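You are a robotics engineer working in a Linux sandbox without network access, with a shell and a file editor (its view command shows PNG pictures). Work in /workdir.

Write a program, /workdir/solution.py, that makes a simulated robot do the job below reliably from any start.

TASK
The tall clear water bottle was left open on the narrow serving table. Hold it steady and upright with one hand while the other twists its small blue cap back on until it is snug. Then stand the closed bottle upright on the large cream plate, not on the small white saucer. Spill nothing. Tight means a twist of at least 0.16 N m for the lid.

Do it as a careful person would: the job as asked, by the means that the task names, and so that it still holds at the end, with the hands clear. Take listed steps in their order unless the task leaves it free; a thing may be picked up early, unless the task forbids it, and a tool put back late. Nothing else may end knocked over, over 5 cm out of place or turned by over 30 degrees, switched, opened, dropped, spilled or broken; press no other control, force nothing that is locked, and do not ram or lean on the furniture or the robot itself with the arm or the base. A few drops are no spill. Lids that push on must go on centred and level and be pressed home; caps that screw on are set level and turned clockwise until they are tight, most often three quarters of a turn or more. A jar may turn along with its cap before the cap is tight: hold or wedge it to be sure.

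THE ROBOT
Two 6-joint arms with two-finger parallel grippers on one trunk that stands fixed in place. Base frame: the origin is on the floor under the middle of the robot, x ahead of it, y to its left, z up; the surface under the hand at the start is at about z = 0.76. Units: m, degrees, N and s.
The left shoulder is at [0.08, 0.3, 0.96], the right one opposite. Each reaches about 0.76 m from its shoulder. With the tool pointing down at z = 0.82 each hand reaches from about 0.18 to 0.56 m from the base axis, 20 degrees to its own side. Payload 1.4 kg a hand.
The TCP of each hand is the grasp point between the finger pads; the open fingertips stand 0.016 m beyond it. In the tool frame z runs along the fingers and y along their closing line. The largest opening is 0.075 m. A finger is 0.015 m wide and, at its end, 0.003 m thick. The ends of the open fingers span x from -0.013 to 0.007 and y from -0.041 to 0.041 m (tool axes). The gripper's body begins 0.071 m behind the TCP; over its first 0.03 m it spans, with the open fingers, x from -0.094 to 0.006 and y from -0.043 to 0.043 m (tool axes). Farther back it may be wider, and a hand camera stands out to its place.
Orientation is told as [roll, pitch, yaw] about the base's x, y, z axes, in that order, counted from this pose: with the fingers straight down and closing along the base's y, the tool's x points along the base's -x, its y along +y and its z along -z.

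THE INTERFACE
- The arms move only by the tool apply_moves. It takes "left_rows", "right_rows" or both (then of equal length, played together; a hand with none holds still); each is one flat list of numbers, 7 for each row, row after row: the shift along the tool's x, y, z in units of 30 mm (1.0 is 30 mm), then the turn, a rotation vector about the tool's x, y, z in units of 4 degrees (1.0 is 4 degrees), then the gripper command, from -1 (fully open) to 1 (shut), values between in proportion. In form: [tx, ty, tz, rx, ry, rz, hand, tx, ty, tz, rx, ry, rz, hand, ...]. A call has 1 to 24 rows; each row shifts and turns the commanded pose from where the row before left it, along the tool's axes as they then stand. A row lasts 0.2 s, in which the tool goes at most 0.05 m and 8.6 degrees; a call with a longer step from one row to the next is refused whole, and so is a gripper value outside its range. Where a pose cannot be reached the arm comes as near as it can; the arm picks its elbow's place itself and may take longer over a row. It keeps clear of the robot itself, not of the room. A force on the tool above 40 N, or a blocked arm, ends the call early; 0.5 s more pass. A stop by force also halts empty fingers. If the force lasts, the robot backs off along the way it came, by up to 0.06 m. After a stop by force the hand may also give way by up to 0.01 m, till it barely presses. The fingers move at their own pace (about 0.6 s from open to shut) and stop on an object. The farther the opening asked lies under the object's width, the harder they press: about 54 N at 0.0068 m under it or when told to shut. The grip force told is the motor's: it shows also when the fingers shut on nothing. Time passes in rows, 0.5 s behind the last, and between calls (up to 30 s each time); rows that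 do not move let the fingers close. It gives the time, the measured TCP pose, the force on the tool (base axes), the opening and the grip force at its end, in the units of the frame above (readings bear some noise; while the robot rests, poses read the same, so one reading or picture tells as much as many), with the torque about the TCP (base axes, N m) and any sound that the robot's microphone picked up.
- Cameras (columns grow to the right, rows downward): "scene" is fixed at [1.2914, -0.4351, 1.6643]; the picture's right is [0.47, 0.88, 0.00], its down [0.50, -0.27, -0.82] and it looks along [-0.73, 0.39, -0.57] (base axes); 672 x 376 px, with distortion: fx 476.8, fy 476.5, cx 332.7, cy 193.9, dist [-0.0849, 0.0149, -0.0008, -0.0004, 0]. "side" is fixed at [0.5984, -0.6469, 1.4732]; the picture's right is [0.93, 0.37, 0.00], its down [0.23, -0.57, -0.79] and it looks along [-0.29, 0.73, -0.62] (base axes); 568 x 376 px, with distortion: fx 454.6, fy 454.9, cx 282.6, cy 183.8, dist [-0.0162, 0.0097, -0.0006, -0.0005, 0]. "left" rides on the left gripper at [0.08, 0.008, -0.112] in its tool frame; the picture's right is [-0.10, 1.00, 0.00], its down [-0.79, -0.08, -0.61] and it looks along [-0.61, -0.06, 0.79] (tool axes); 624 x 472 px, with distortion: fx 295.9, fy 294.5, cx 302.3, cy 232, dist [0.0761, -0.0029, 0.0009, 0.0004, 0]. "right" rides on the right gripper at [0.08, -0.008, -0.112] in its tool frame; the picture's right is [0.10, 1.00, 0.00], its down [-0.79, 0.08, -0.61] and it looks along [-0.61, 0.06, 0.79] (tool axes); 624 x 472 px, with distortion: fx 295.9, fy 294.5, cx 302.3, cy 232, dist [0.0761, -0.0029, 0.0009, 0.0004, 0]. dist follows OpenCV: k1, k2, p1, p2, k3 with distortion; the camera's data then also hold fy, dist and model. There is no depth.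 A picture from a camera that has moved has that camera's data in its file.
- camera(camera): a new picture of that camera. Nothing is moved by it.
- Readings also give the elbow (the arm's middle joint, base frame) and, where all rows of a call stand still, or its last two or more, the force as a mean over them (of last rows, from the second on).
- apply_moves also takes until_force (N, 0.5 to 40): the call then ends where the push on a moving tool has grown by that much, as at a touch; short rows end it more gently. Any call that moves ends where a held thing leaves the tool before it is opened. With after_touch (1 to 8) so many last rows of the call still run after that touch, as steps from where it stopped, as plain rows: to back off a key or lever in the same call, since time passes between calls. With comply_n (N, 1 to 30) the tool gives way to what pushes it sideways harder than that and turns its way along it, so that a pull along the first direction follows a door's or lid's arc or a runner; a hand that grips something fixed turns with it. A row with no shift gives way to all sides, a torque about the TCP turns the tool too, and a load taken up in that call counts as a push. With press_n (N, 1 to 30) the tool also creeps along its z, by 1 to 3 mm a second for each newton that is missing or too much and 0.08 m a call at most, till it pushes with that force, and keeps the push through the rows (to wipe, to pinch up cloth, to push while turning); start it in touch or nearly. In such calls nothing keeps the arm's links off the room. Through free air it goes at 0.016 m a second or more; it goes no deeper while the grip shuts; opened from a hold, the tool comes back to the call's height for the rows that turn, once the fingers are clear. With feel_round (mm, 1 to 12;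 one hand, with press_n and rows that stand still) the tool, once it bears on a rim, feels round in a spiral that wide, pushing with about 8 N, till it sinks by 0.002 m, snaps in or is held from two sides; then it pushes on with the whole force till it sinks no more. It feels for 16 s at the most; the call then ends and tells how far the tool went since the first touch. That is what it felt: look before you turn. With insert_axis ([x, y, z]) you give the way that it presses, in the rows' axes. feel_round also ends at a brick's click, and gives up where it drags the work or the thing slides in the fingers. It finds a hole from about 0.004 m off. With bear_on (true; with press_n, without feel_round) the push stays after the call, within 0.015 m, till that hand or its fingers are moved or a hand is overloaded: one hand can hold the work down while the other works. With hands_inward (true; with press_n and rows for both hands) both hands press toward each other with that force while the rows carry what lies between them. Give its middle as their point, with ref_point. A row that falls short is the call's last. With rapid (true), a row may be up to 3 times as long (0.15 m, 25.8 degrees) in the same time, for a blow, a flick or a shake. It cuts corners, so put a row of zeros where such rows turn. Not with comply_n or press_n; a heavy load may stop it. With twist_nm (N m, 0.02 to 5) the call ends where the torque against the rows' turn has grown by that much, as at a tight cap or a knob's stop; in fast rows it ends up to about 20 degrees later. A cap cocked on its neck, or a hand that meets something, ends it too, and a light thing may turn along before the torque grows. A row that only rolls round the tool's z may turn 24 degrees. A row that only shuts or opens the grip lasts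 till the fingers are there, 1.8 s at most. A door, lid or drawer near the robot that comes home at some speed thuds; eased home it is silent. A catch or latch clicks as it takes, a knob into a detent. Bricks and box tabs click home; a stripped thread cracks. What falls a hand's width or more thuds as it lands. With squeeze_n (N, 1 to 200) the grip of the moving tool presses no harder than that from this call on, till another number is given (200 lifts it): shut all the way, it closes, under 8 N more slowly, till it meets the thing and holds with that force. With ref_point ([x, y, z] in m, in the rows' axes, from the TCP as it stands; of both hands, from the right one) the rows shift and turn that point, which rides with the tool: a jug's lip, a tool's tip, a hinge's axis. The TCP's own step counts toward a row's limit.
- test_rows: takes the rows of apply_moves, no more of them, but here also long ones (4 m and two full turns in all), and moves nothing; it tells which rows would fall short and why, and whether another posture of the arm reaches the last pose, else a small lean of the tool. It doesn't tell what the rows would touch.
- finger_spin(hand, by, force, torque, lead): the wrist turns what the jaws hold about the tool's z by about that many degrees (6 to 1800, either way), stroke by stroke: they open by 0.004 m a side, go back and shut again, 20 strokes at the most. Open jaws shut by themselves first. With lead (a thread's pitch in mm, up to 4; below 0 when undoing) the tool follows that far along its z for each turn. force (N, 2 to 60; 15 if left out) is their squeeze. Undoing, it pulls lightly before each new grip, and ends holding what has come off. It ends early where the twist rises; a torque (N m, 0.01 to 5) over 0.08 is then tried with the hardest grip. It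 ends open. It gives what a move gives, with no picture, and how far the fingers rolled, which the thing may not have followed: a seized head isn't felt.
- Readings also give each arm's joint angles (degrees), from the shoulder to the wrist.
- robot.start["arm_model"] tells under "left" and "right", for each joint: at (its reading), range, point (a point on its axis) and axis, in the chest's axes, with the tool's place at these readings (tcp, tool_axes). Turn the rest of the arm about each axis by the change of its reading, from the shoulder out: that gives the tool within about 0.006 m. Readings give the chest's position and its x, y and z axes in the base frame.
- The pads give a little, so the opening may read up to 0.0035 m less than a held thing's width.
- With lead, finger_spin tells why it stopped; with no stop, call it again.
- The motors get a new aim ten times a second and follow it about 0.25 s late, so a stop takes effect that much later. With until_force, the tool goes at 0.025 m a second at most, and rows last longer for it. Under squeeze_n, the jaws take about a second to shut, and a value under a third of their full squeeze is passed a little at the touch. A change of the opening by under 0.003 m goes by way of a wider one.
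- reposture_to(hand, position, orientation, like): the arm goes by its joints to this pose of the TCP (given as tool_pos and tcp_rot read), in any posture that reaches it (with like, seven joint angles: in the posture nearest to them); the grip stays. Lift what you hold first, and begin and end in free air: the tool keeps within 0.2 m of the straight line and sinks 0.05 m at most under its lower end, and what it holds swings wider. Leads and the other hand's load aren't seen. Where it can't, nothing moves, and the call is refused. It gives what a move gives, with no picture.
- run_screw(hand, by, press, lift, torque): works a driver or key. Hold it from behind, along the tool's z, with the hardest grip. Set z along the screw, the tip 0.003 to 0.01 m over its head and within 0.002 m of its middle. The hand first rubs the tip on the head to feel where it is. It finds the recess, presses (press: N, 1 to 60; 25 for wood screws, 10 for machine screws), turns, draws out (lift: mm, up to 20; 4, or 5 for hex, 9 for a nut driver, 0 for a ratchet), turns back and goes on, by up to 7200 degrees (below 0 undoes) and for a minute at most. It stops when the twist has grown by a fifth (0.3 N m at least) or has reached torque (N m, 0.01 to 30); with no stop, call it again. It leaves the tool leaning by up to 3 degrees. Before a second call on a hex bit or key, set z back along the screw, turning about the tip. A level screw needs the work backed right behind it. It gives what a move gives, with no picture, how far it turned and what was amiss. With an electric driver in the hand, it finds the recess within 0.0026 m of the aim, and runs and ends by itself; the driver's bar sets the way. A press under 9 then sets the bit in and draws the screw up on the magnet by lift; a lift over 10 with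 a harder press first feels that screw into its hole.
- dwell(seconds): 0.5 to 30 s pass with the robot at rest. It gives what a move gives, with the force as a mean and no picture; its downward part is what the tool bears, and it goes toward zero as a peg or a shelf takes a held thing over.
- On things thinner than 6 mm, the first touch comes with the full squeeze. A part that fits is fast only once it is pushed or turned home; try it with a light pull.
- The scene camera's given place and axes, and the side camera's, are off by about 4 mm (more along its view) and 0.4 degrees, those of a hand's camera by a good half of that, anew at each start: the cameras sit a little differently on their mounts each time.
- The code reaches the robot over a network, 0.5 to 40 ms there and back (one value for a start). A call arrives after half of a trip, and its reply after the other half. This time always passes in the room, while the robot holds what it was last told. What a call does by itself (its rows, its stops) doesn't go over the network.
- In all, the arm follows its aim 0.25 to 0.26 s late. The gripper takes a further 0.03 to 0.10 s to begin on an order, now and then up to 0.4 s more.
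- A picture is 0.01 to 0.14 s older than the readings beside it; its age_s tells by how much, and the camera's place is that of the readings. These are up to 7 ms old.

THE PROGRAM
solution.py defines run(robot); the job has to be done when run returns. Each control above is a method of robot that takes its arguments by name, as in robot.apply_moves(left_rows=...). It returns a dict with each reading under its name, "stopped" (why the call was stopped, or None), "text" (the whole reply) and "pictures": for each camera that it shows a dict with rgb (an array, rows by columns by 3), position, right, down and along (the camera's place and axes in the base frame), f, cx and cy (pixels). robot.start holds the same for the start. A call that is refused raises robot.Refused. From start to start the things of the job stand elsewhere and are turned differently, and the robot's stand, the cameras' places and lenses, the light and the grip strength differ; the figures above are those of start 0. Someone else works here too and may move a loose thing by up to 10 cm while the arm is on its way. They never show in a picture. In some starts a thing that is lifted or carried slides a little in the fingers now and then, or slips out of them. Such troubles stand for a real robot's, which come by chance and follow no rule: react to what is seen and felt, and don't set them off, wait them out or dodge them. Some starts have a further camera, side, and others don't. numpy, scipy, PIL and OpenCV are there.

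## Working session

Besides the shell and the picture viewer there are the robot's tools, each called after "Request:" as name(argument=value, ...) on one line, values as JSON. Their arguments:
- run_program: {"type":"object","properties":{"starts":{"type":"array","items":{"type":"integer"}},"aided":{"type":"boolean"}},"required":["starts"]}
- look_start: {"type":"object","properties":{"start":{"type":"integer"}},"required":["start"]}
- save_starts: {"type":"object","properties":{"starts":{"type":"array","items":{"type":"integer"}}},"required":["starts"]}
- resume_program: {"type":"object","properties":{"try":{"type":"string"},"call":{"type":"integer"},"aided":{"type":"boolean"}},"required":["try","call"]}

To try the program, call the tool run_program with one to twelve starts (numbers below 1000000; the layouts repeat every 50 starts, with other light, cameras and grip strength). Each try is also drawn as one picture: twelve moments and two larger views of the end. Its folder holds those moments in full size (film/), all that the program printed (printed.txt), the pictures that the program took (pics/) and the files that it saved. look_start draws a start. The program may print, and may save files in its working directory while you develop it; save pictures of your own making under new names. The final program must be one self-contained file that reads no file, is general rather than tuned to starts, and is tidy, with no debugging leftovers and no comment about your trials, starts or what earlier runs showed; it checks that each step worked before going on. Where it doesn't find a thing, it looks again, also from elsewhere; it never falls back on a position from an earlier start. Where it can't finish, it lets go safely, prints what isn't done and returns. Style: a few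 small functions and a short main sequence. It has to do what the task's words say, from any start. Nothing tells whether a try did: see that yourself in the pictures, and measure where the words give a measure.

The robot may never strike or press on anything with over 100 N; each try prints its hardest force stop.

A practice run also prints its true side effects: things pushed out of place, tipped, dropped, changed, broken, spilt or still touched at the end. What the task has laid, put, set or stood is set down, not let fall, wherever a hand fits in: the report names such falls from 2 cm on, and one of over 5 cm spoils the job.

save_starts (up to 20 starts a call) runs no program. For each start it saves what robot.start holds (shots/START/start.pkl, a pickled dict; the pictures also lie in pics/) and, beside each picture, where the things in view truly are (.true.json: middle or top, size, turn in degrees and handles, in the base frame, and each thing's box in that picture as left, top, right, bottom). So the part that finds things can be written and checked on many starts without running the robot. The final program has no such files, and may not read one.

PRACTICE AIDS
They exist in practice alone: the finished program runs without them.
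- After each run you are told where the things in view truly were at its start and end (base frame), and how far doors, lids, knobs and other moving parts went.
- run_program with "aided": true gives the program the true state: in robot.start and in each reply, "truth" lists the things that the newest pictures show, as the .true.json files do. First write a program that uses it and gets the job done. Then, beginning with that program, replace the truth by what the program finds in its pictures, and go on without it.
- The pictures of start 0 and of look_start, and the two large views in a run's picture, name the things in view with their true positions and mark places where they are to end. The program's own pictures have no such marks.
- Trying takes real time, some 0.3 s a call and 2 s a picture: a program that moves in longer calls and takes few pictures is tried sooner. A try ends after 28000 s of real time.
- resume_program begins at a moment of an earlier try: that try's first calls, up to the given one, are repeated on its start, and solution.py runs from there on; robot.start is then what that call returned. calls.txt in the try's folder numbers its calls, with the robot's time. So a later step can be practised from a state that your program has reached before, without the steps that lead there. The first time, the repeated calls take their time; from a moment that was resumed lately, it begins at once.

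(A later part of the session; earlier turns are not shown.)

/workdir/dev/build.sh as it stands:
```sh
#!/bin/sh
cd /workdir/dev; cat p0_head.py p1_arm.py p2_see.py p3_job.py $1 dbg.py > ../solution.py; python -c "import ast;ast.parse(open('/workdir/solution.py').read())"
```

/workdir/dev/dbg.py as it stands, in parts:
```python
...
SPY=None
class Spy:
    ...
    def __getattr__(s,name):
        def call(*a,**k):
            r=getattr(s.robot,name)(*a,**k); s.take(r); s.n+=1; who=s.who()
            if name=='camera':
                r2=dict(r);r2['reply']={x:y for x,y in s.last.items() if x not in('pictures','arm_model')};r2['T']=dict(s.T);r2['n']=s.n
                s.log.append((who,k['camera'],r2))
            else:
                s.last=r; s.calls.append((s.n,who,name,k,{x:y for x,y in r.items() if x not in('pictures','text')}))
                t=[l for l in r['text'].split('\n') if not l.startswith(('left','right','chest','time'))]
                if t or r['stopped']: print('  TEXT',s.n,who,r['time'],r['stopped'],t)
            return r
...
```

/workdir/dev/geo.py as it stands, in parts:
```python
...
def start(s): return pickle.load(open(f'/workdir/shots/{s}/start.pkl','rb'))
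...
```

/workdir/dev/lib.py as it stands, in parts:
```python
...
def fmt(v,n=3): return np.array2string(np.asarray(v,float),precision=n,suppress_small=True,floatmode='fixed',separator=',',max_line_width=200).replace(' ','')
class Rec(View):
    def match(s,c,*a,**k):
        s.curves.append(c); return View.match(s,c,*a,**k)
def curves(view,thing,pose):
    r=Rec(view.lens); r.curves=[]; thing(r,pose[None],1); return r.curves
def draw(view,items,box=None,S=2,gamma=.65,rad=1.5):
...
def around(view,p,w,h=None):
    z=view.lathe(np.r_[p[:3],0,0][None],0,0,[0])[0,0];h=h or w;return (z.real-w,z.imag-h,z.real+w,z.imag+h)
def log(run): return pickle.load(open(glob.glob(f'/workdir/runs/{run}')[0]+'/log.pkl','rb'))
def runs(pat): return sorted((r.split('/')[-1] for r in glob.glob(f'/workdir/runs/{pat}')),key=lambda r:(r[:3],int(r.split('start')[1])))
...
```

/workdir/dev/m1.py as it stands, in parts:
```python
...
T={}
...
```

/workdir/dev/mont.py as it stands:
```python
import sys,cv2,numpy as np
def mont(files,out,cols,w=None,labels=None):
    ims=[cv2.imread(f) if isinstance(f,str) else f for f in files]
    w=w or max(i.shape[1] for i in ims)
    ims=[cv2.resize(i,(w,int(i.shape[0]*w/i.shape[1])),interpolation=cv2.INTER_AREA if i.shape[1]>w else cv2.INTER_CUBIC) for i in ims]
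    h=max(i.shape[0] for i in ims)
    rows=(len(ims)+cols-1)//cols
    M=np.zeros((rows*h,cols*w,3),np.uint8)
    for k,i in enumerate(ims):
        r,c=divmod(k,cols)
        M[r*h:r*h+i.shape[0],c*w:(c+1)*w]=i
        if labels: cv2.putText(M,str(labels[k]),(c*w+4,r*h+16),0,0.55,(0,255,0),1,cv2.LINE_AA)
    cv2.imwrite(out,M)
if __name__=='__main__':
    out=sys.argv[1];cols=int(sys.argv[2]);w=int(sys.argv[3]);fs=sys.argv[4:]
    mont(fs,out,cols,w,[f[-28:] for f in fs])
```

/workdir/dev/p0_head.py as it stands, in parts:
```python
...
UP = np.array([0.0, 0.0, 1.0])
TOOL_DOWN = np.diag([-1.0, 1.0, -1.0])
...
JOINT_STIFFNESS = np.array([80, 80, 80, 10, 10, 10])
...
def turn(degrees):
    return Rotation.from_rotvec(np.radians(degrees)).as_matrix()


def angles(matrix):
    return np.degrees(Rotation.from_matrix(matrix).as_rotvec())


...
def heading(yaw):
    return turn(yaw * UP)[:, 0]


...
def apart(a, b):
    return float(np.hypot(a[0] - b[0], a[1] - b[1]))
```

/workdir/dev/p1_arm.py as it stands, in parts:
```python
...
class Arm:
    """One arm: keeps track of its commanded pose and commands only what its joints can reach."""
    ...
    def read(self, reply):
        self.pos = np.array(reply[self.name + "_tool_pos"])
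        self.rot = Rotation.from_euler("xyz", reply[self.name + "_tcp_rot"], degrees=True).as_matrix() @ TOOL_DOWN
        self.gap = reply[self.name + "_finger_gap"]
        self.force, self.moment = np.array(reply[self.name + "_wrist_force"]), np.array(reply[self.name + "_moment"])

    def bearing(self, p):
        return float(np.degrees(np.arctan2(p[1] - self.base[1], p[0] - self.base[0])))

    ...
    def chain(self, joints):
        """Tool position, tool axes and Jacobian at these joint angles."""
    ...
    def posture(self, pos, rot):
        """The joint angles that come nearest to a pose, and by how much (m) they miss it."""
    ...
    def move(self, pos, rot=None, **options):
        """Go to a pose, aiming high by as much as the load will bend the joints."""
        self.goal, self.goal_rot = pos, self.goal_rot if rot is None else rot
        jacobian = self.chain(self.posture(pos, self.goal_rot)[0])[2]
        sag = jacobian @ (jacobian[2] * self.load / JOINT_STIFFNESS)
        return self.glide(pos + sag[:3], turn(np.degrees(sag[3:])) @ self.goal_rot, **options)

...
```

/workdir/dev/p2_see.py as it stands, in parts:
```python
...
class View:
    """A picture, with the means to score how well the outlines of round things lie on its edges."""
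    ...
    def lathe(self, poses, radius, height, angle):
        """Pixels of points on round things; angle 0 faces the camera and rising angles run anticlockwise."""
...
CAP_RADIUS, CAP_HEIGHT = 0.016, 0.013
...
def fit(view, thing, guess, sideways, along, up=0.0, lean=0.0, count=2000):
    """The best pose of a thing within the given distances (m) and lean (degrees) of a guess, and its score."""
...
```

Request:
run_program(starts=[102,105,128,133], aided=true)

```text
start 102: the program ran to its end; ended at 162 s after 112 calls; force stops 0; side effects: water bottle is still touched; water bottle/cap is still touched; picture: runs/011_start102/film.png
truly, at the start (base frame, m): water bottle middle [0.504, -0.282, 0.866], turned 118.0 degrees; side plate middle [0.582, 0.335, 0.77], turned 47.0 degrees; lid middle [0.63, -0.293, 0.766], turned -90.0 degrees
truly, at the end (base frame, m): water bottle middle [0.508, -0.122, 0.867], turned 106.0 degrees; side plate middle [0.582, 0.335, 0.77], turned 47.0 degrees; lid middle [0.496, -0.134, 1.008], turned -70.0 degrees
[18 p6 34s] survey [-0.005,-0.005,-0.106] [-0.009,-0.011,-0.006] [0.004,-0.004,-0.010]
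[23 p9 38s] hover [0.502,-0.283,0.760] [0.504,-0.282,0.866]
[26 p10 44s] first 0.836 [0.495,-0.283,0.763] [2.000,-3.100]
[29 p11 47s] close 0.824 [0.495,-0.282,0.762] [2.600,-2.600]
[33 p12 51s] close 0.812 [0.495,-0.282,0.761] [2.800,-2.300]
[39 p12 58s] before B[0.504,-0.282,0.866]t0 C[0.630,-0.293,0.766]t0y-90.0
[40 p12 59s] grip 0.063 [0.499,-0.285,0.854] B[0.505,-0.283,0.867]t1 C[0.630,-0.293,0.766]t0y-90.0
[42 p12 63s] lifted [0.003,-0.001,-0.001] B[0.508,-0.283,0.894]t0 C[0.630,-0.293,0.766]t0y-90.0
[43 p12 67s] carried [0.006,0.001,0.012] B[0.530,-0.117,0.907]t2 C[0.630,-0.293,0.766]t0y-90.0
[45 p12 73s] down [0.520,-0.119,0.851] [0.002,0.001,0.003] [0.300,-0.700,0.300] B[0.528,-0.117,0.867]t1 C[0.630,-0.293,0.766]t0y-90.0
[47 p12 77s] passed B[0.529,-0.117,0.866]t0 C[0.630,-0.293,0.766]t0y-90.0
[54 p15 89s] hover [0.536,-0.117,0.760] [0.529,-0.117,0.866]
[57 p16 94s] first 0.759 [0.535,-0.128,0.787] [-5.400,3.700]
[60 p17 98s] close 0.811 [0.531,-0.126,0.786] [-4.500,3.100]
[63 p18 101s] close 0.818 [0.527,-0.126,0.783] [-2.800,2.500]
[68 p19 105s] close 0.83 [0.528,-0.127,0.786] [-3.800,2.500]
[74 p19 111s] before B[0.529,-0.117,0.866]t0 C[0.630,-0.293,0.766]t0y-90.0
[75 p19 113s] grip 0.063 [0.521,-0.123,0.877] B[0.530,-0.116,0.867]t1 C[0.630,-0.293,0.766]t0y-90.0
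[75 p19 113s] plan [0.498,-0.129,0.760] [0.498,-0.129,0.760]
[77 p19 118s] lifted [0.006,-0.005,0.000] B[0.535,-0.120,0.893]t1 C[0.630,-0.293,0.766]t0y-90.0
[78 p19 119s] carried [0.009,-0.006,0.004] B[0.515,-0.127,0.897]t1 C[0.630,-0.293,0.766]t0y-90.0
[80 p19 126s] down [0.498,-0.129,0.875] [0.002,-0.002,0.003] [-0.500,-0.500,0.100] B[0.509,-0.123,0.867]t1 C[0.630,-0.293,0.766]t0y-90.0
[83 p20 131s] cap hover 66 [0.631,-0.293,0.760] [0.630,-0.293,0.766]
[86 p21 134s] cap 0.965 [0.632,-0.292,0.759]
[90 p22 137s] cap 0.96 [0.633,-0.293,0.758]
[94 p23 140s] cap 0.957 [0.633,-0.294,0.758]
[99 p23 144s] cap low [-0.000,-0.000,0.003] B[0.508,-0.122,0.867]t1 C[0.630,-0.293,0.766]t0y-90.0
[101 p24 148s] cap grip 0.031 B[0.508,-0.122,0.867]t1 C[0.630,-0.285,0.767]t0y-91.0
[106 p25 157s] wait [0.500,-0.131,0.878] B[0.508,-0.122,0.867]t1 C[0.448,-0.327,1.010]t1y-95.0
[110 p26 162s] over [-0.000,-0.001,0.000] B[0.508,-0.122,0.867]t1 C[0.496,-0.134,1.008]t2y-70.0

start 105: the program ran to its end; ended at 104 s after 76 calls; force stops 0; side effects: water bottle is still touched; water bottle/cap is still touched; picture: runs/011_start105/film.png
truly, at the start (base frame, m): water bottle middle [0.349, -0.174, 0.866], turned -25.0 degrees; side plate middle [0.471, 0.247, 0.77], turned -7.0 degrees; lid middle [0.409, -0.29, 0.766], turned -90.0 degrees
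truly, at the end (base frame, m): water bottle middle [0.367, -0.147, 0.867], turned -20.0 degrees; side plate middle [0.471, 0.247, 0.77], turned -7.0 degrees; lid middle [0.358, -0.154, 1.007], turned -64.0 degrees
[18 p6 34s] survey [0.007,-0.003,-0.106] [-0.004,-0.005,-0.006] [-0.004,-0.006,-0.010]
[23 p9 40s] hover [0.353,-0.181,0.760] [0.349,-0.174,0.866]
[26 p10 46s] first 0.848 [0.347,-0.176,0.773] [-0.900,-2.300]
[30 p11 50s] close 0.831 [0.346,-0.180,0.774] [-2.100,-0.200]
[33 p12 53s] close 0.856 [0.345,-0.181,0.774] [-2.000,1.200]
[38 p12 59s] before B[0.349,-0.174,0.866]t0 C[0.409,-0.290,0.766]t0y-90.0
[39 p12 61s] grip 0.064 [0.343,-0.178,0.866] B[0.349,-0.174,0.866]t0 C[0.409,-0.290,0.766]t0y-90.0
[39 p12 61s] plan [0.364,-0.148,0.760] [0.364,-0.148,0.760]
[41 p12 65s] lifted [0.005,-0.006,0.002] B[0.352,-0.181,0.896]t1 C[0.409,-0.290,0.766]t0y-90.0
[42 p12 66s] carried [0.004,-0.009,0.002] B[0.370,-0.153,0.894]t1 C[0.409,-0.290,0.766]t0y-90.0
[44 p12 73s] down [0.364,-0.148,0.864] [0.000,-0.003,0.004] [-0.800,-0.500,0.200] B[0.367,-0.147,0.867]t1 C[0.409,-0.290,0.766]t0y-90.0
[47 p13 76s] cap hover 82 [0.413,-0.296,0.760] [0.409,-0.290,0.766]
[51 p14 80s] cap 0.969 [0.412,-0.294,0.756]
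[54 p15 82s] cap 0.965 [0.411,-0.292,0.758]
[59 p16 85s] cap 0.964 [0.411,-0.292,0.758]
[64 p16 90s] cap low [-0.000,-0.000,0.002] B[0.367,-0.147,0.867]t1 C[0.409,-0.290,0.766]t0y-90.0
[66 p17 94s] cap grip 0.031 B[0.367,-0.147,0.867]t1 C[0.409,-0.295,0.767]t0y-90.0
[71 p18 101s] wait [0.364,-0.151,0.868] B[0.367,-0.147,0.867]t1 C[0.319,-0.293,1.011]t1y-89.0
[74 p19 104s] over [-0.001,-0.000,-0.000] B[0.367,-0.147,0.867]t1 C[0.358,-0.154,1.007]t1y-64.0

start 128: the program ran to its end; ended at 176 s after 119 calls; force stops 0; side effects: water bottle is still touched; water bottle/cap is still touched; picture: runs/011_start128/film.png
truly, at the start (base frame, m): water bottle middle [0.543, -0.504, 0.866], turned 117.0 degrees; side plate middle [0.457, 0.17, 0.77], turned -24.0 degrees; lid middle [0.48, -0.587, 0.766], turned -90.0 degrees
truly, at the end (base frame, m): water bottle middle [0.448, -0.206, 0.867], turned 149.0 degrees; side plate middle [0.457, 0.17, 0.77], turned -24.0 degrees; lid middle [0.437, -0.198, 0.998], turned -41.0 degrees; cloth napkin middle [0.823, -0.301, 0.768]
[18 p6 37s] survey [0.012,0.006,-0.106] [0.009,0.003,-0.006] [0.003,0.002,-0.010]
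[23 p9 40s] hover [0.553,-0.498,0.760] [0.543,-0.504,0.866]
[28 p10 48s] first 0.813 [0.539,-0.498,0.727] [4.800,-1.100]
[33 p11 53s] close 0.844 [0.544,-0.501,0.728] [5.400,-1.700]
[38 p12 58s] close 0.774 [0.547,-0.500,0.732] [5.100,-1.600]
[43 p12 64s] before B[0.543,-0.504,0.866]t0 C[0.480,-0.587,0.766]t0y-90.0
[44 p12 65s] grip 0.062 [0.556,-0.502,0.824] B[0.543,-0.505,0.867]t1 C[0.480,-0.587,0.766]t0y-90.0
[46 p12 69s] lifted [0.005,-0.003,-0.000] B[0.546,-0.507,0.895]t1 C[0.480,-0.587,0.766]t0y-90.0
[48 p12 78s] carried [0.008,0.001,0.002] B[0.472,-0.172,0.898]t1 C[0.480,-0.587,0.766]t0y-90.0
[50 p12 84s] down [0.480,-0.174,0.821] [0.003,-0.001,0.003] [0.000,-0.800,-0.200] B[0.468,-0.174,0.867]t1 C[0.480,-0.587,0.766]t0y-90.0
[52 p12 88s] passed B[0.469,-0.173,0.866]t0 C[0.480,-0.587,0.766]t0y-90.0
[60 p15 101s] hover [0.484,-0.173,0.760] [0.469,-0.173,0.866]
[63 p16 106s] first 0.705 [0.464,-0.163,0.754] [3.400,-3.200]
[67 p17 111s] close 0.735 [0.465,-0.167,0.756] [1.700,-1.300]
[72 p18 115s] close 0.75 [0.468,-0.170,0.757] [1.000,-0.300]
[78 p18 122s] before B[0.470,-0.173,0.866]t0 C[0.480,-0.587,0.766]t0y-90.0
[79 p18 124s] grip 0.063 [0.471,-0.169,0.850] B[0.467,-0.176,0.867]t0 C[0.480,-0.587,0.766]t0y-90.0
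[79 p18 124s] plan [0.450,-0.200,0.760] [0.450,-0.200,0.760]
[81 p18 128s] lifted [0.006,-0.005,-0.001] B[0.471,-0.181,0.892]t1 C[0.480,-0.587,0.766]t0y-90.0
[82 p18 130s] carried [0.008,-0.005,0.017] B[0.452,-0.211,0.910]t3 C[0.480,-0.587,0.766]t0y-90.0
[84 p18 137s] down [0.450,-0.200,0.847] [0.001,-0.001,0.004] [-0.400,-0.500,0.000] B[0.448,-0.207,0.867]t1 C[0.480,-0.587,0.766]t0y-90.0
[87 p19 142s] cap hover 74 [0.471,-0.573,0.760] [0.480,-0.587,0.766]
[90 p20 144s] cap 0.903 [0.479,-0.575,0.746]
[95 p21 148s] cap 0.741 [0.489,-0.578,0.742]
[100 p22 152s] cap 0.717 [0.491,-0.579,0.742]
[105 p22 157s] cap low [0.001,-0.002,0.011] B[0.448,-0.206,0.867]t1 C[0.480,-0.587,0.766]t0y-90.0
[107 p23 161s] cap grip 0.03 B[0.448,-0.206,0.867]t1 C[0.477,-0.591,0.767]t0y-90.0
[112 p24 170s] wait [0.451,-0.201,0.851] B[0.448,-0.206,0.867]t0 C[0.364,-0.360,1.014]t1y-66.0
[117 p25 176s] over [0.001,0.001,0.000] B[0.448,-0.206,0.867]t0 C[0.437,-0.198,0.998]t1y-41.0

start 133: the program ran to its end; ended at 123 s after 80 calls; force stops 0; side effects: water bottle is still touched; water bottle/cap is still touched; picture: runs/011_start133/film.png
truly, at the start (base frame, m): water bottle middle [0.528, -0.107, 0.866], turned -36.0 degrees; side plate middle [0.46, 0.39, 0.77], turned -77.0 degrees; lid middle [0.48, -0.204, 0.766], turned -90.0 degrees; cloth napkin middle [0.823, -0.251, 0.768]
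truly, at the end (base frame, m): water bottle middle [0.505, -0.136, 0.867], turned -41.0 degrees; side plate middle [0.46, 0.39, 0.77], turned -77.0 degrees; lid middle [0.487, -0.142, 1.004], turned -80.0 degrees; cloth napkin middle [0.823, -0.251, 0.768]; paper tissue middle [0.865, 0.111, 0.763]
mmanded pose is now the measured one']
  TEXT 46 set_down 72.6 None ['stops so far: 2']
[46 p12 73s] down [0.490,-0.050,0.875] [0.003,-0.006,0.005] [-1.400,-1.200,-0.100] B[0.505,-0.055,0.867]t2 C[0.480,-0.204,0.766]t0y-90.0
  TEXT 47 take_cap 73.6 None ['stops so far: 2']
  TEXT 48 take_cap 77.5 None ['stops so far: 2']
[49 p13 78s] cap hover 66 [0.484,-0.200,0.760] [0.480,-0.204,0.766]
  TEXT 50 take_cap 79.7 None ['stops so far: 2']
  TEXT 51 take_cap 80.5 None ['stops so far: 2']
[52 p14 80s] cap 0.973 [0.483,-0.200,0.757]
  TEXT 53 take_cap 82.0 None ['stops so far: 2']
  TEXT 54 take_cap 82.7 None ['stops so far: 2']
[55 p15 83s] cap 0.965 [0.481,-0.201,0.757]
  TEXT 56 take_cap 83.8 None ['stops so far: 2']
  TEXT 57 take_cap 84.5 None ['stops so far: 2']
[58 p16 84s] cap 0.96 [0.482,-0.201,0.757]
  TEXT 59 take_cap 85.8 None ['stops so far: 2']
  TEXT 60 take_cap 86.5 None ['stops so far: 2']
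  TEXT 61 take_cap 87.7 None ['stops so far: 2']
[61 p16 88s] cap low [0.000,0.001,0.004] B[0.505,-0.054,0.867]t2 C[0.480,-0.204,0.766]t0y-90.0
  TEXT 62 take_cap 92.9 None ['stops so far: 2']
[63 p17 93s] cap grip 0.03 B[0.505,-0.054,0.867]t1 C[0.479,-0.199,0.767]t0y-88.0
  TEXT 64 take_cap 95.0 None ['stops so far: 2']
  TEXT 65 run 98.1 None ['stops so far: 2']
  TEXT 66 run 99.9 None ['stops so far: 2']
  TEXT 67 carry 103.2 stopped in row 10 (left hand): the arm was blocked; the commanded pose is now the measured one ['stops so far: 3', 'stopped in row 10 (left hand): the arm was blocked; the commanded pose is now the measured one']
  TEXT 68 carry 106.8 None ['stops so far: 3']
[68 p17 107s] lifted [0.009,-0.006,0.020] B[0.511,-0.055,0.913]t4 C[0.367,-0.351,1.005]t1y-110.0
  TEXT 69 carry 109.2 None ['stops so far: 3']
[69 p17 109s] carried [0.010,-0.006,0.044] B[0.515,-0.144,0.937]t6 C[0.367,-0.351,1.005]t1y-110.0
  TEXT 70 set_down 111.7 None ['stops so far: 3']
  TEXT 71 set_down 116.0 None ['stops so far: 3']
[71 p17 116s] down [0.490,-0.140,0.875] [0.000,0.001,0.005] [-0.100,-0.700,0.000] B[0.505,-0.136,0.867]t1 C[0.367,-0.351,1.005]t1y-110.0
  TEXT 72 run 117.4 None ['stops so far: 3']
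[73 p18 117s] wait [0.490,-0.139,0.880] B[0.505,-0.136,0.867]t1 C[0.437,-0.332,1.007]t1y-105.0
  TEXT 74 run 120.9 None ['stops so far: 3']
  TEXT 75 run 121.7 None ['stops so far: 3']
  TEXT 76 run 122.6 None ['stops so far: 3']
  TEXT 77 run 123.4 None ['stops so far: 3']
[78 p19 123s] over [-0.001,0.000,0.000] B[0.505,-0.136,0.867]t1 C[0.487,-0.142,1.005]t1y-80.0
```

```bash
cd /workdir/dev; sed -i "s/if not l.startswith(('left','right','chest','time'))\]$/if not l.startswith(('left','right','chest','time','stops so','stopped in'))]/" dbg.py; grep -n "stopped in" ../runs/011_start133/printed.txt | cut -c1-90; cat > t7.py <<'E'
from lib import *
C,st=pickle.load(open('/workdir/runs/011_start133/calls.pkl','rb'))
for n,who,name,k,r in C:
    if who in('carry','set_down') or r['stopped']:
        rows=np.array(k['left_rows']).reshape(-1,7)
        print(n,who,len(rows),fmt(rows[:,:3].sum(0)*30,0),fmt(rows[:,3:6].sum(0)*4,1),r['left_tool_pos'],r['left_wrist_force'],(r['stopped'] or '')[:18])
ims=[];lab=[]
for run in runs('011*'):
    L=[x for x in log(run) if x[0] in('take_cap','run') and x[1]=='right']
    for t,c,r in L[-5:]:
        v=View(r['pictures'][c]);items=[]
        if t=='take_cap':
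            pos=np.array(r['reply']['right_tool_pos']);p,s=fit(v,cap_lying,np.r_[pos-.025*UP,0,0],.02,.02,.02);items=[(curves(v,cap_lying,p),(0,255,0))]
            rot=Rotation.from_euler('xyz',r['reply']['right_tcp_rot'],degrees=True).as_matrix()@TOOL_DOWN;g=r['reply']['right_finger_gap']
            items.append(([v.lathe(np.array([[*(pos+rot@[x,y*g/2,.016]),0,0] for y in(-1,1) for x in(-.013,0,.007)]),0,0,[0])],(0,0,255)))
        ims.append(draw(v,items,(180,60,420,280) if t=='take_cap' else (140,0,620,440),S=2,gamma=.8));lab.append(run[9:]+(f' {s:.2f}' if items else ''))
mont(ims,'o.png',5,380,lab)
E
python t7.py
```

```text
9:  TEXT 43 carry 65.9 stopped in row 5 (left hand): the arm was blocked; the commanded po
13:  TEXT 45 set_down 71.4 stopped in row 9 (left hand): the arm was blocked; the commande
37:  TEXT 67 carry 103.2 stopped in row 10 (left hand): the arm was blocked; the commanded
42 carry 11 [-70.,-5.,9.] [0.8,-11.5,0.1] [0.5187, -0.1138, 0.891] [-4.8, 3.7, -5.5] 
43 carry 5 [-30.,-2.,-4.] [0.0,-0.1,0.0] [0.5101, -0.108, 0.8809] [0.4, -0.6, -0.6] stopped in row 5 (
44 carry 9 [-76.,26.,-49.] [-1.0,-14.3,0.1] [0.5012, -0.0617, 0.9279] [4.0, -4.0, -6.5] 
45 set_down 9 [34.,2.,5.] [-0.0,0.1,-0.0] [0.4938, -0.0571, 0.879] [-0.3, -0.8, -0.3] stopped in row 9 (
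46 set_down 3 [6.,3.,-6.] [-0.3,1.1,0.3] [0.4931, -0.0558, 0.8798] [3.0, -2.7, -5.5] 
67 carry 10 [-59.,-4.,13.] [0.7,-10.5,0.3] [0.4944, -0.0551, 0.8786] [0.6, -0.4, -0.6] stopped in row 10 
68 carry 14 [-87.,-5.,1.] [0.5,-8.9,0.3] [0.4985, -0.056, 0.9281] [1.4, -1.3, -9.9] 
69 carry 9 [-7.,-69.,61.] [6.5,0.1,0.6] [0.5001, -0.146, 0.9517] [-5.9, 5.6, -2.3] 
70 set_down 9 [34.,2.,5.] [-0.0,0.1,-0.0] [0.5019, -0.1492, 0.9161] [-2.3, 2.0, -1.6] 
71 set_down 17 [65.,4.,-13.] [-0.8,10.8,-0.3] [0.4904, -0.1389, 0.8798] [-1.5, 2.0, 0.6] 
```

View /workdir/dev/o.png

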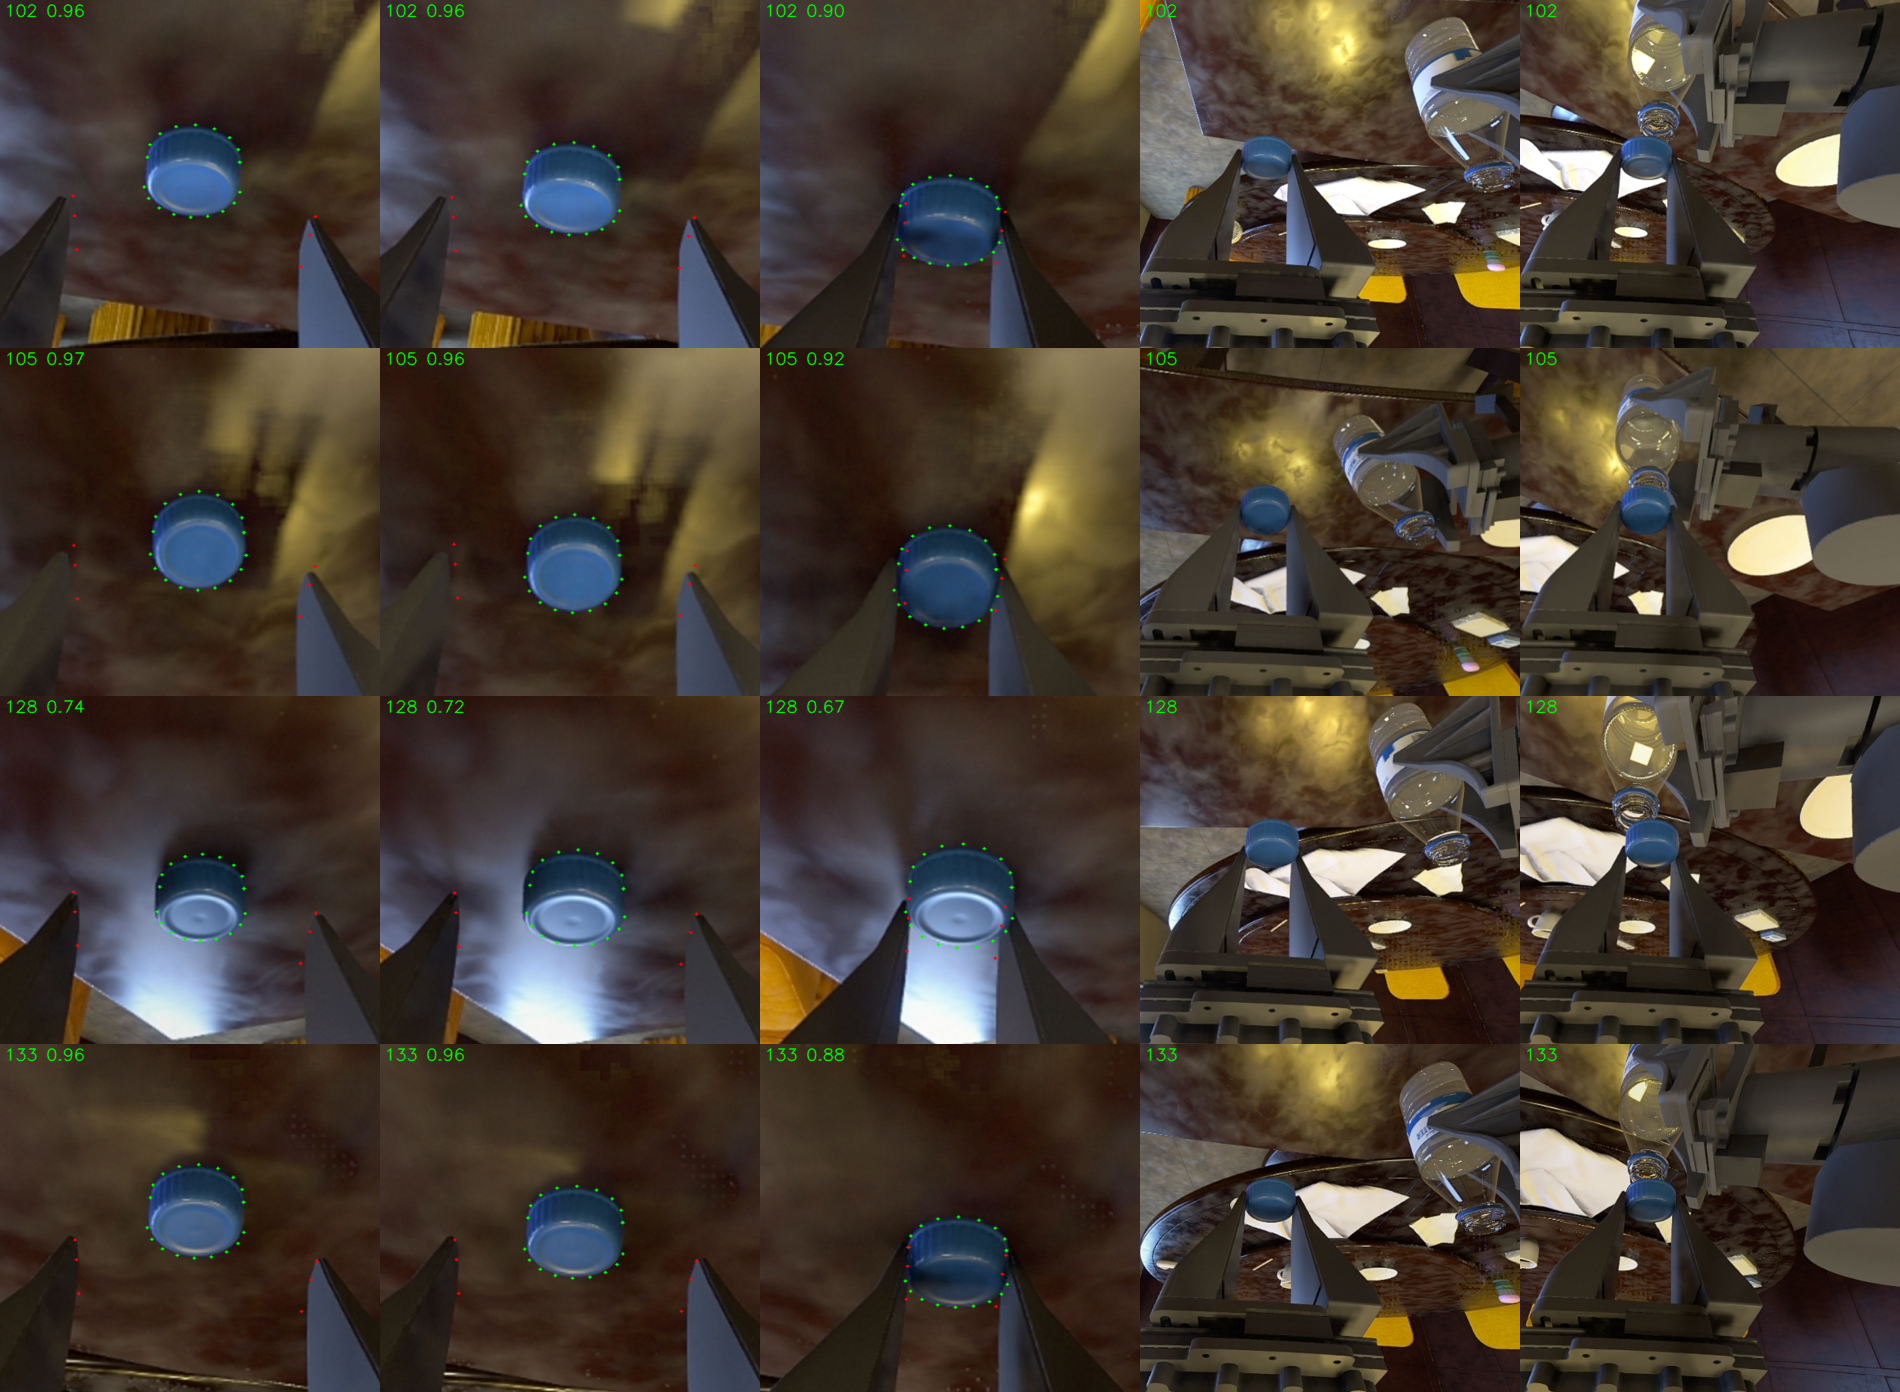

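```bash
cd /workdir/dev; cat > t8.py <<'E'
from lib import *
class Rb: pass
def aims(run):
    C,st=pickle.load(open(f'/workdir/runs/{run}/calls.pkl','rb'));rb=Rb();rb.start=st
    A={n:Arm(rb,n) for n in('left','right')}
    for n,who,name,k,r in C:
        for a in A.values():
            if a.name+'_rows' in k:
                for row in np.array(k[a.name+'_rows']).reshape(-1,7):
                    a.aim=a.aim+a.aim_rot@row[:3]*.03;a.aim_rot=a.aim_rot@turn(row[3:6]*4)
                a.read(r); yield n,who,a,k,r
                if r['stopped']: a.aim,a.aim_rot=a.pos,a.rot
if __name__=='__main__':
  for run in runs('011*'):
    for n,who,a,k,r in aims(run):
        if who in('carry','set_down') and np.linalg.norm(a.aim-a.pos)>.02:
            J=a.chain(a.posture(a.pos,a.rot)[0])[2];s=J@(J[2]*4.4/JOINT_STIFFNESS)
            print(run[9:],n,who[:3],a.name[0],'r',round(apart(a.pos,a.base),2),'lag',round(np.linalg.norm(a.aim-a.pos)*1e3),round(np.linalg.norm(angles(a.aim_rot@a.rot.T)),1),'model',round(np.linalg.norm(s[:3])*1e3),round(np.degrees(np.linalg.norm(s[3:])),1),'STOP' if r['stopped'] else '')
E
python t8.py
cat > t9.py <<'E'
from lib import *
def mk(wl,rt=.016):
    def cap(view,poses,blur):
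        angle = np.r_[np.linspace(-90, 90, 9), np.linspace(90, 270, 9), -90]
        o=view.lathe(poses, np.r_[[.016]*9,[rt]*9,.016], np.r_[[0] * 9, [CAP_HEIGHT] * 9, 0], angle)
        return (1-wl)*view.match(o,'blue',blur,faint=.08)+wl*view.match(o,'light',blur,False)
    return cap
for run in runs('011*'):
  for t,c,r in [x for x in log(run) if x[0]=='take_cap'][-3:]:
    pos=np.array(r['reply']['right_tool_pos']);out=run[9:]
    for wg,wl,rt in ((0,0,.016),(1,0,.016),(.6,0,.016),(.6,.4,.016),(.6,.4,.015)):
        v=View(r['pictures'][c]);col=np.log(v.lens['rgb'].astype(np.float32)+15);v.layers['blue']=((1-wg)*col[...,2]+wg*col[...,1]-col[...,0])*(1+wg/2)
        p,s=fit(v,mk(wl,rt),np.r_[pos-.025*UP,0,0],.02,.02,.02,count=1000);out+=f' | {s:.2f} d{np.linalg.norm(p[:3]-v.origin)*1e3:.1f}'
    print(out)
E
python t9.py
```

```text
102 41 car r r 0.44 lag 34 7.1 model 31 6.5 
102 42 car r r 0.44 lag 40 7.4 model 32 6.6 
102 43 car r r 0.5 lag 42 7.7 model 45 8.2 
102 44 set r r 0.5 lag 40 8.0 model 45 8.1 
102 76 car l r 0.63 lag 54 9.2 model 56 9.0 
102 77 car l r 0.63 lag 67 9.5 model 56 9.0 
102 78 car l r 0.62 lag 61 9.5 model 55 9.0 
102 79 set l r 0.62 lag 44 8.1 model 55 9.0 
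105 40 car l r 0.56 lag 51 8.9 model 50 8.5 
105 41 car l r 0.56 lag 57 9.0 model 50 8.6 
105 42 car l r 0.55 lag 56 9.5 model 49 8.5 
105 43 set l r 0.55 lag 40 7.6 model 49 8.6 
128 45 car r r 0.54 lag 50 8.8 model 46 8.0 
128 46 car r r 0.54 lag 55 8.7 model 47 8.1 
128 47 car r r 0.47 lag 48 8.7 model 42 7.7 
128 48 car r r 0.45 lag 44 8.3 model 41 7.6 
128 49 set r r 0.45 lag 37 7.4 model 40 7.6 
128 80 car l r 0.63 lag 55 9.3 model 55 8.7 
128 81 car l r 0.63 lag 66 9.6 model 55 8.7 
128 82 car l r 0.64 lag 49 8.1 model 56 8.9 
128 83 set l r 0.64 lag 48 8.6 model 56 8.8 
133 42 car l r 0.62 lag 52 8.7 model 54 8.8 
133 43 car l r 0.61 lag 93 14.5 model 52 8.5 STOP
133 44 car l r 0.57 lag 38 4.7 model 51 8.8 
133 45 set l r 0.56 lag 54 9.4 model 50 8.5 STOP
133 67 car l r 0.56 lag 55 8.8 model 50 8.5 STOP
133 68 car l r 0.56 lag 39 5.2 model 51 8.8 
133 69 car l r 0.63 lag 22 3.4 model 56 9.1 
133 70 set l r 0.63 lag 23 4.3 model 56 9.1 
102 | 0.96 d167.8 | 0.94 d169.8 | 0.96 d168.2 | 0.91 d170.0 | 0.92 d165.3
102 | 0.96 d162.0 | 0.94 d162.9 | 0.95 d162.3 | 0.92 d163.4 | 0.92 d160.4
102 | 0.90 d154.9 | 0.90 d155.7 | 0.91 d155.4 | 0.85 d154.2 | 0.87 d150.1
105 | 0.97 d169.1 | 0.96 d172.8 | 0.96 d171.2 | 0.95 d172.7 | 0.95 d168.1
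105 | 0.96 d165.5 | 0.95 d167.7 | 0.96 d166.6 | 0.94 d168.0 | 0.94 d164.0
105 | 0.92 d154.6 | 0.91 d156.7 | 0.92 d156.0 | 0.89 d156.1 | 0.90 d152.2
128 | 0.74 d180.1 | 0.77 d182.4 | 0.77 d181.4 | 0.62 d183.6 | 0.64 d178.9
128 | 0.72 d163.4 | 0.73 d163.1 | 0.74 d163.2 | 0.63 d166.8 | 0.62 d158.7
128 | 0.67 d150.6 | 0.69 d151.7 | 0.69 d151.5 | 0.62 d159.7 | 0.62 d156.4
133 | 0.96 d166.7 | 0.94 d169.8 | 0.96 d168.2 | 0.92 d169.4 | 0.92 d165.4
133 | 0.96 d162.5 | 0.94 d164.2 | 0.95 d163.2 | 0.91 d164.2 | 0.92 d161.1
133 | 0.88 d154.8 | 0.88 d156.2 | 0.88 d155.5 | 0.81 d155.0 | 0.84 d152.7
```

```bash
cd /workdir/dev; cat > e6.py <<'E'

def run(robot):
    robot.start.update(robot.dwell(seconds=.5))
    L=Arm(robot,'left');L.grip=1
    p0,r0=L.pos,L.rot
    def sh(tag,ok): print(tag,'' if ok else 'STOP',fmt((L.pos-p0)*1e3,0),'lag',round(np.linalg.norm(L.aim-L.pos)*1e3),round(np.linalg.norm(angles(L.aim_rot@L.rot.T)),1),SPY.T['water bottle']['centre'][2],SPY.T['water bottle']['tilt'])
    for load,lift in ((4.4,.03),(5.5,.03),(4.4,.02)):
        L.load=load;sh(f'one {load}',L.move(p0+lift*UP,r0,speed=.05))
        sh('side',L.move(p0+lift*UP+.03*heading(L.bearing(p0)+90),r0,speed=.05))
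        sh('tiny',L.move(p0+lift*UP+.033*heading(L.bearing(p0)+90),r0,speed=.05))
        L.load=0;sh('down',L.move(p0,r0,speed=.05))
    for load in (2,3,4,4.5,5,5.5,6,6.5):
        L.load=load;ok=L.move(p0,r0,speed=.05);sh(f'step {load}',ok)
        if not ok: break
    L.load=0;sh('down',L.move(p0,r0,speed=.05))
    for load in (4,5):
        L.load=load;sh(f'jump {load}',L.move(p0,r0,speed=.05))
        L.load=0;sh('down',L.move(p0,r0,speed=.05))
E
./build.sh e6.py
```

```text
(no output)
```

Request:
resume_program(try="011_start133", call=41, aided=true)

```text
start 133: the program ran to its end; ended at 112 s after 20 calls; force stops 0; side effects: water bottle is still touched; picture: runs/012_start133/film.png
truly, at the start (base frame, m): water bottle middle [0.528, -0.107, 0.866], turned -36.0 degrees; side plate middle [0.46, 0.39, 0.77], turned -77.0 degrees; lid middle [0.48, -0.204, 0.766], turned -90.0 degrees; cloth napkin middle [0.823, -0.251, 0.768]
truly, at the end (base frame, m): water bottle middle [0.527, -0.108, 0.867], turned -36.0 degrees; side plate middle [0.46, 0.39, 0.77], turned -77.0 degrees; lid middle [0.48, -0.204, 0.766], turned -90.0 degrees; cloth napkin middle [0.823, -0.251, 0.768]; paper tissue middle [0.865, 0.111, 0.763]
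  TEXT 2 run 65.9 stopped in row 13 (left hand): the arm was blocked; the commanded pose is now the measured one []
one 4.4 STOP [-2.,2.,2.] lag 0 0.0 0.867 3
  TEXT 3 run 70.0 stopped in row 14 (left hand): the arm was blocked; the commanded pose is now the measured one []
side STOP [12.,25.,1.] lag 0 0.0 0.868 4
  TEXT 4 run 73.8 stopped in row 13 (left hand): the arm was blocked; the commanded pose is now the measured one []
tiny STOP [16.,28.,2.] lag 0 0.0 0.868 3
down  [5.,3.,1.] lag 7 1.0 0.867 1
  TEXT 6 run 79.8 stopped in row 15 (left hand): the arm was blocked; the commanded pose is now the measured one []
one 5.5 STOP [3.,1.,19.] lag 0 0.0 0.883 0
  TEXT 7 run 83.7 stopped in row 13 (left hand): the arm was blocked; the commanded pose is now the measured one []
side STOP [19.,18.,22.] lag 0 0.0 0.887 1
  TEXT 8 run 87.3 stopped in row 12 (left hand): the arm was blocked; the commanded pose is now the measured one []
tiny STOP [22.,23.,21.] lag 0 0.0 0.886 1
down  [5.,4.,1.] lag 6 0.5 0.867 1
  TEXT 10 run 92.6 stopped in row 11 (left hand): the arm was blocked; the commanded pose is now the measured one []
one 4.4 STOP [0.,4.,2.] lag 0 0.0 0.867 2
  TEXT 11 run 96.1 stopped in row 12 (left hand): the arm was blocked; the commanded pose is now the measured one []
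side STOP [15.,22.,2.] lag 0 0.0 0.867 2
  TEXT 12 run 99.5 stopped in row 11 (left hand): the arm was blocked; the commanded pose is now the measured one []
tiny STOP [18.,26.,2.] lag 0 0.0 0.867 2
down  [3.,5.,2.] lag 6 0.8 0.867 1
step 2  [5.,1.,10.] lag 15 2.1 0.874 2
  TEXT 15 run 103.9 stopped in row 2 (left hand): the arm was blocked; the commanded pose is now the measured one []
step 3 STOP [2.,3.,0.] lag 0 0.0 0.867 0
down  [1.,2.,0.] lag 2 0.5 0.867 0
  TEXT 17 run 107.5 stopped in row 8 (left hand): the arm was blocked; the commanded pose is now the measured one []
jump 4 STOP [-1.,-0.,-0.] lag 0 0.0 0.867 0
down  [0.,1.,-0.] lag 1 0.1 0.867 0
  TEXT 19 run 111.4 stopped in row 10 (left hand): the arm was blocked; the commanded pose is now the measured one []
jump 5 STOP [2.,1.,-0.] lag 0 0.0 0.867 1
down  [1.,0.,-0.] lag 1 0.2 0.867 1
```

```bash
cd /workdir/dev; cat >> p2_see.py <<'E'

def neck_open(view, poses, blur):
    """The blue ring round the bottle's neck; the pose is that of the neck's mouth."""
    arc = np.linspace(-100, 100, 17)
    low, high = (view.lathe(poses, radius, height, arc) for radius, height in RING)
    return (view.match(low, "blue", blur) - view.match(high, "blue", blur)) / 2


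RING = ((0.0158, -0.018), (0.0145, -0.014))
E
cat > t10.py <<'E'
from lib import *
ims=[];lab=[]
D=[(run,t,r) for run in runs('011*') for t,c,r in log(run) if t=='run' and c=='right']+[(run,t,r) for run in runs('008*') for t,c,r in log(run) if t=='over' and c=='right' and run[9:] in('24','28','33','0')]
for run,t,r in D:
    v=View(r['pictures']['right']);b=np.array([x for x in r['truth'] if x['name']=='water bottle'][0]['centre'])+.1065*UP
    p,s=fit(v,neck_open,np.r_[b,0,0],.03,.03,.03,count=3000)
    ims.append(draw(v,[(curves(v,neck_open,p),(0,255,0))],around(v,p[:3]-.01*UP,45),S=4,gamma=.8,rad=1.2));lab.append(f'{run[9:]} {s:.2f} {fmt((p[:3]-b)*1e3,0)}')
mont(ims,'o.png',4,400,lab)
E
python t10.py
```

```text
(no output)
```

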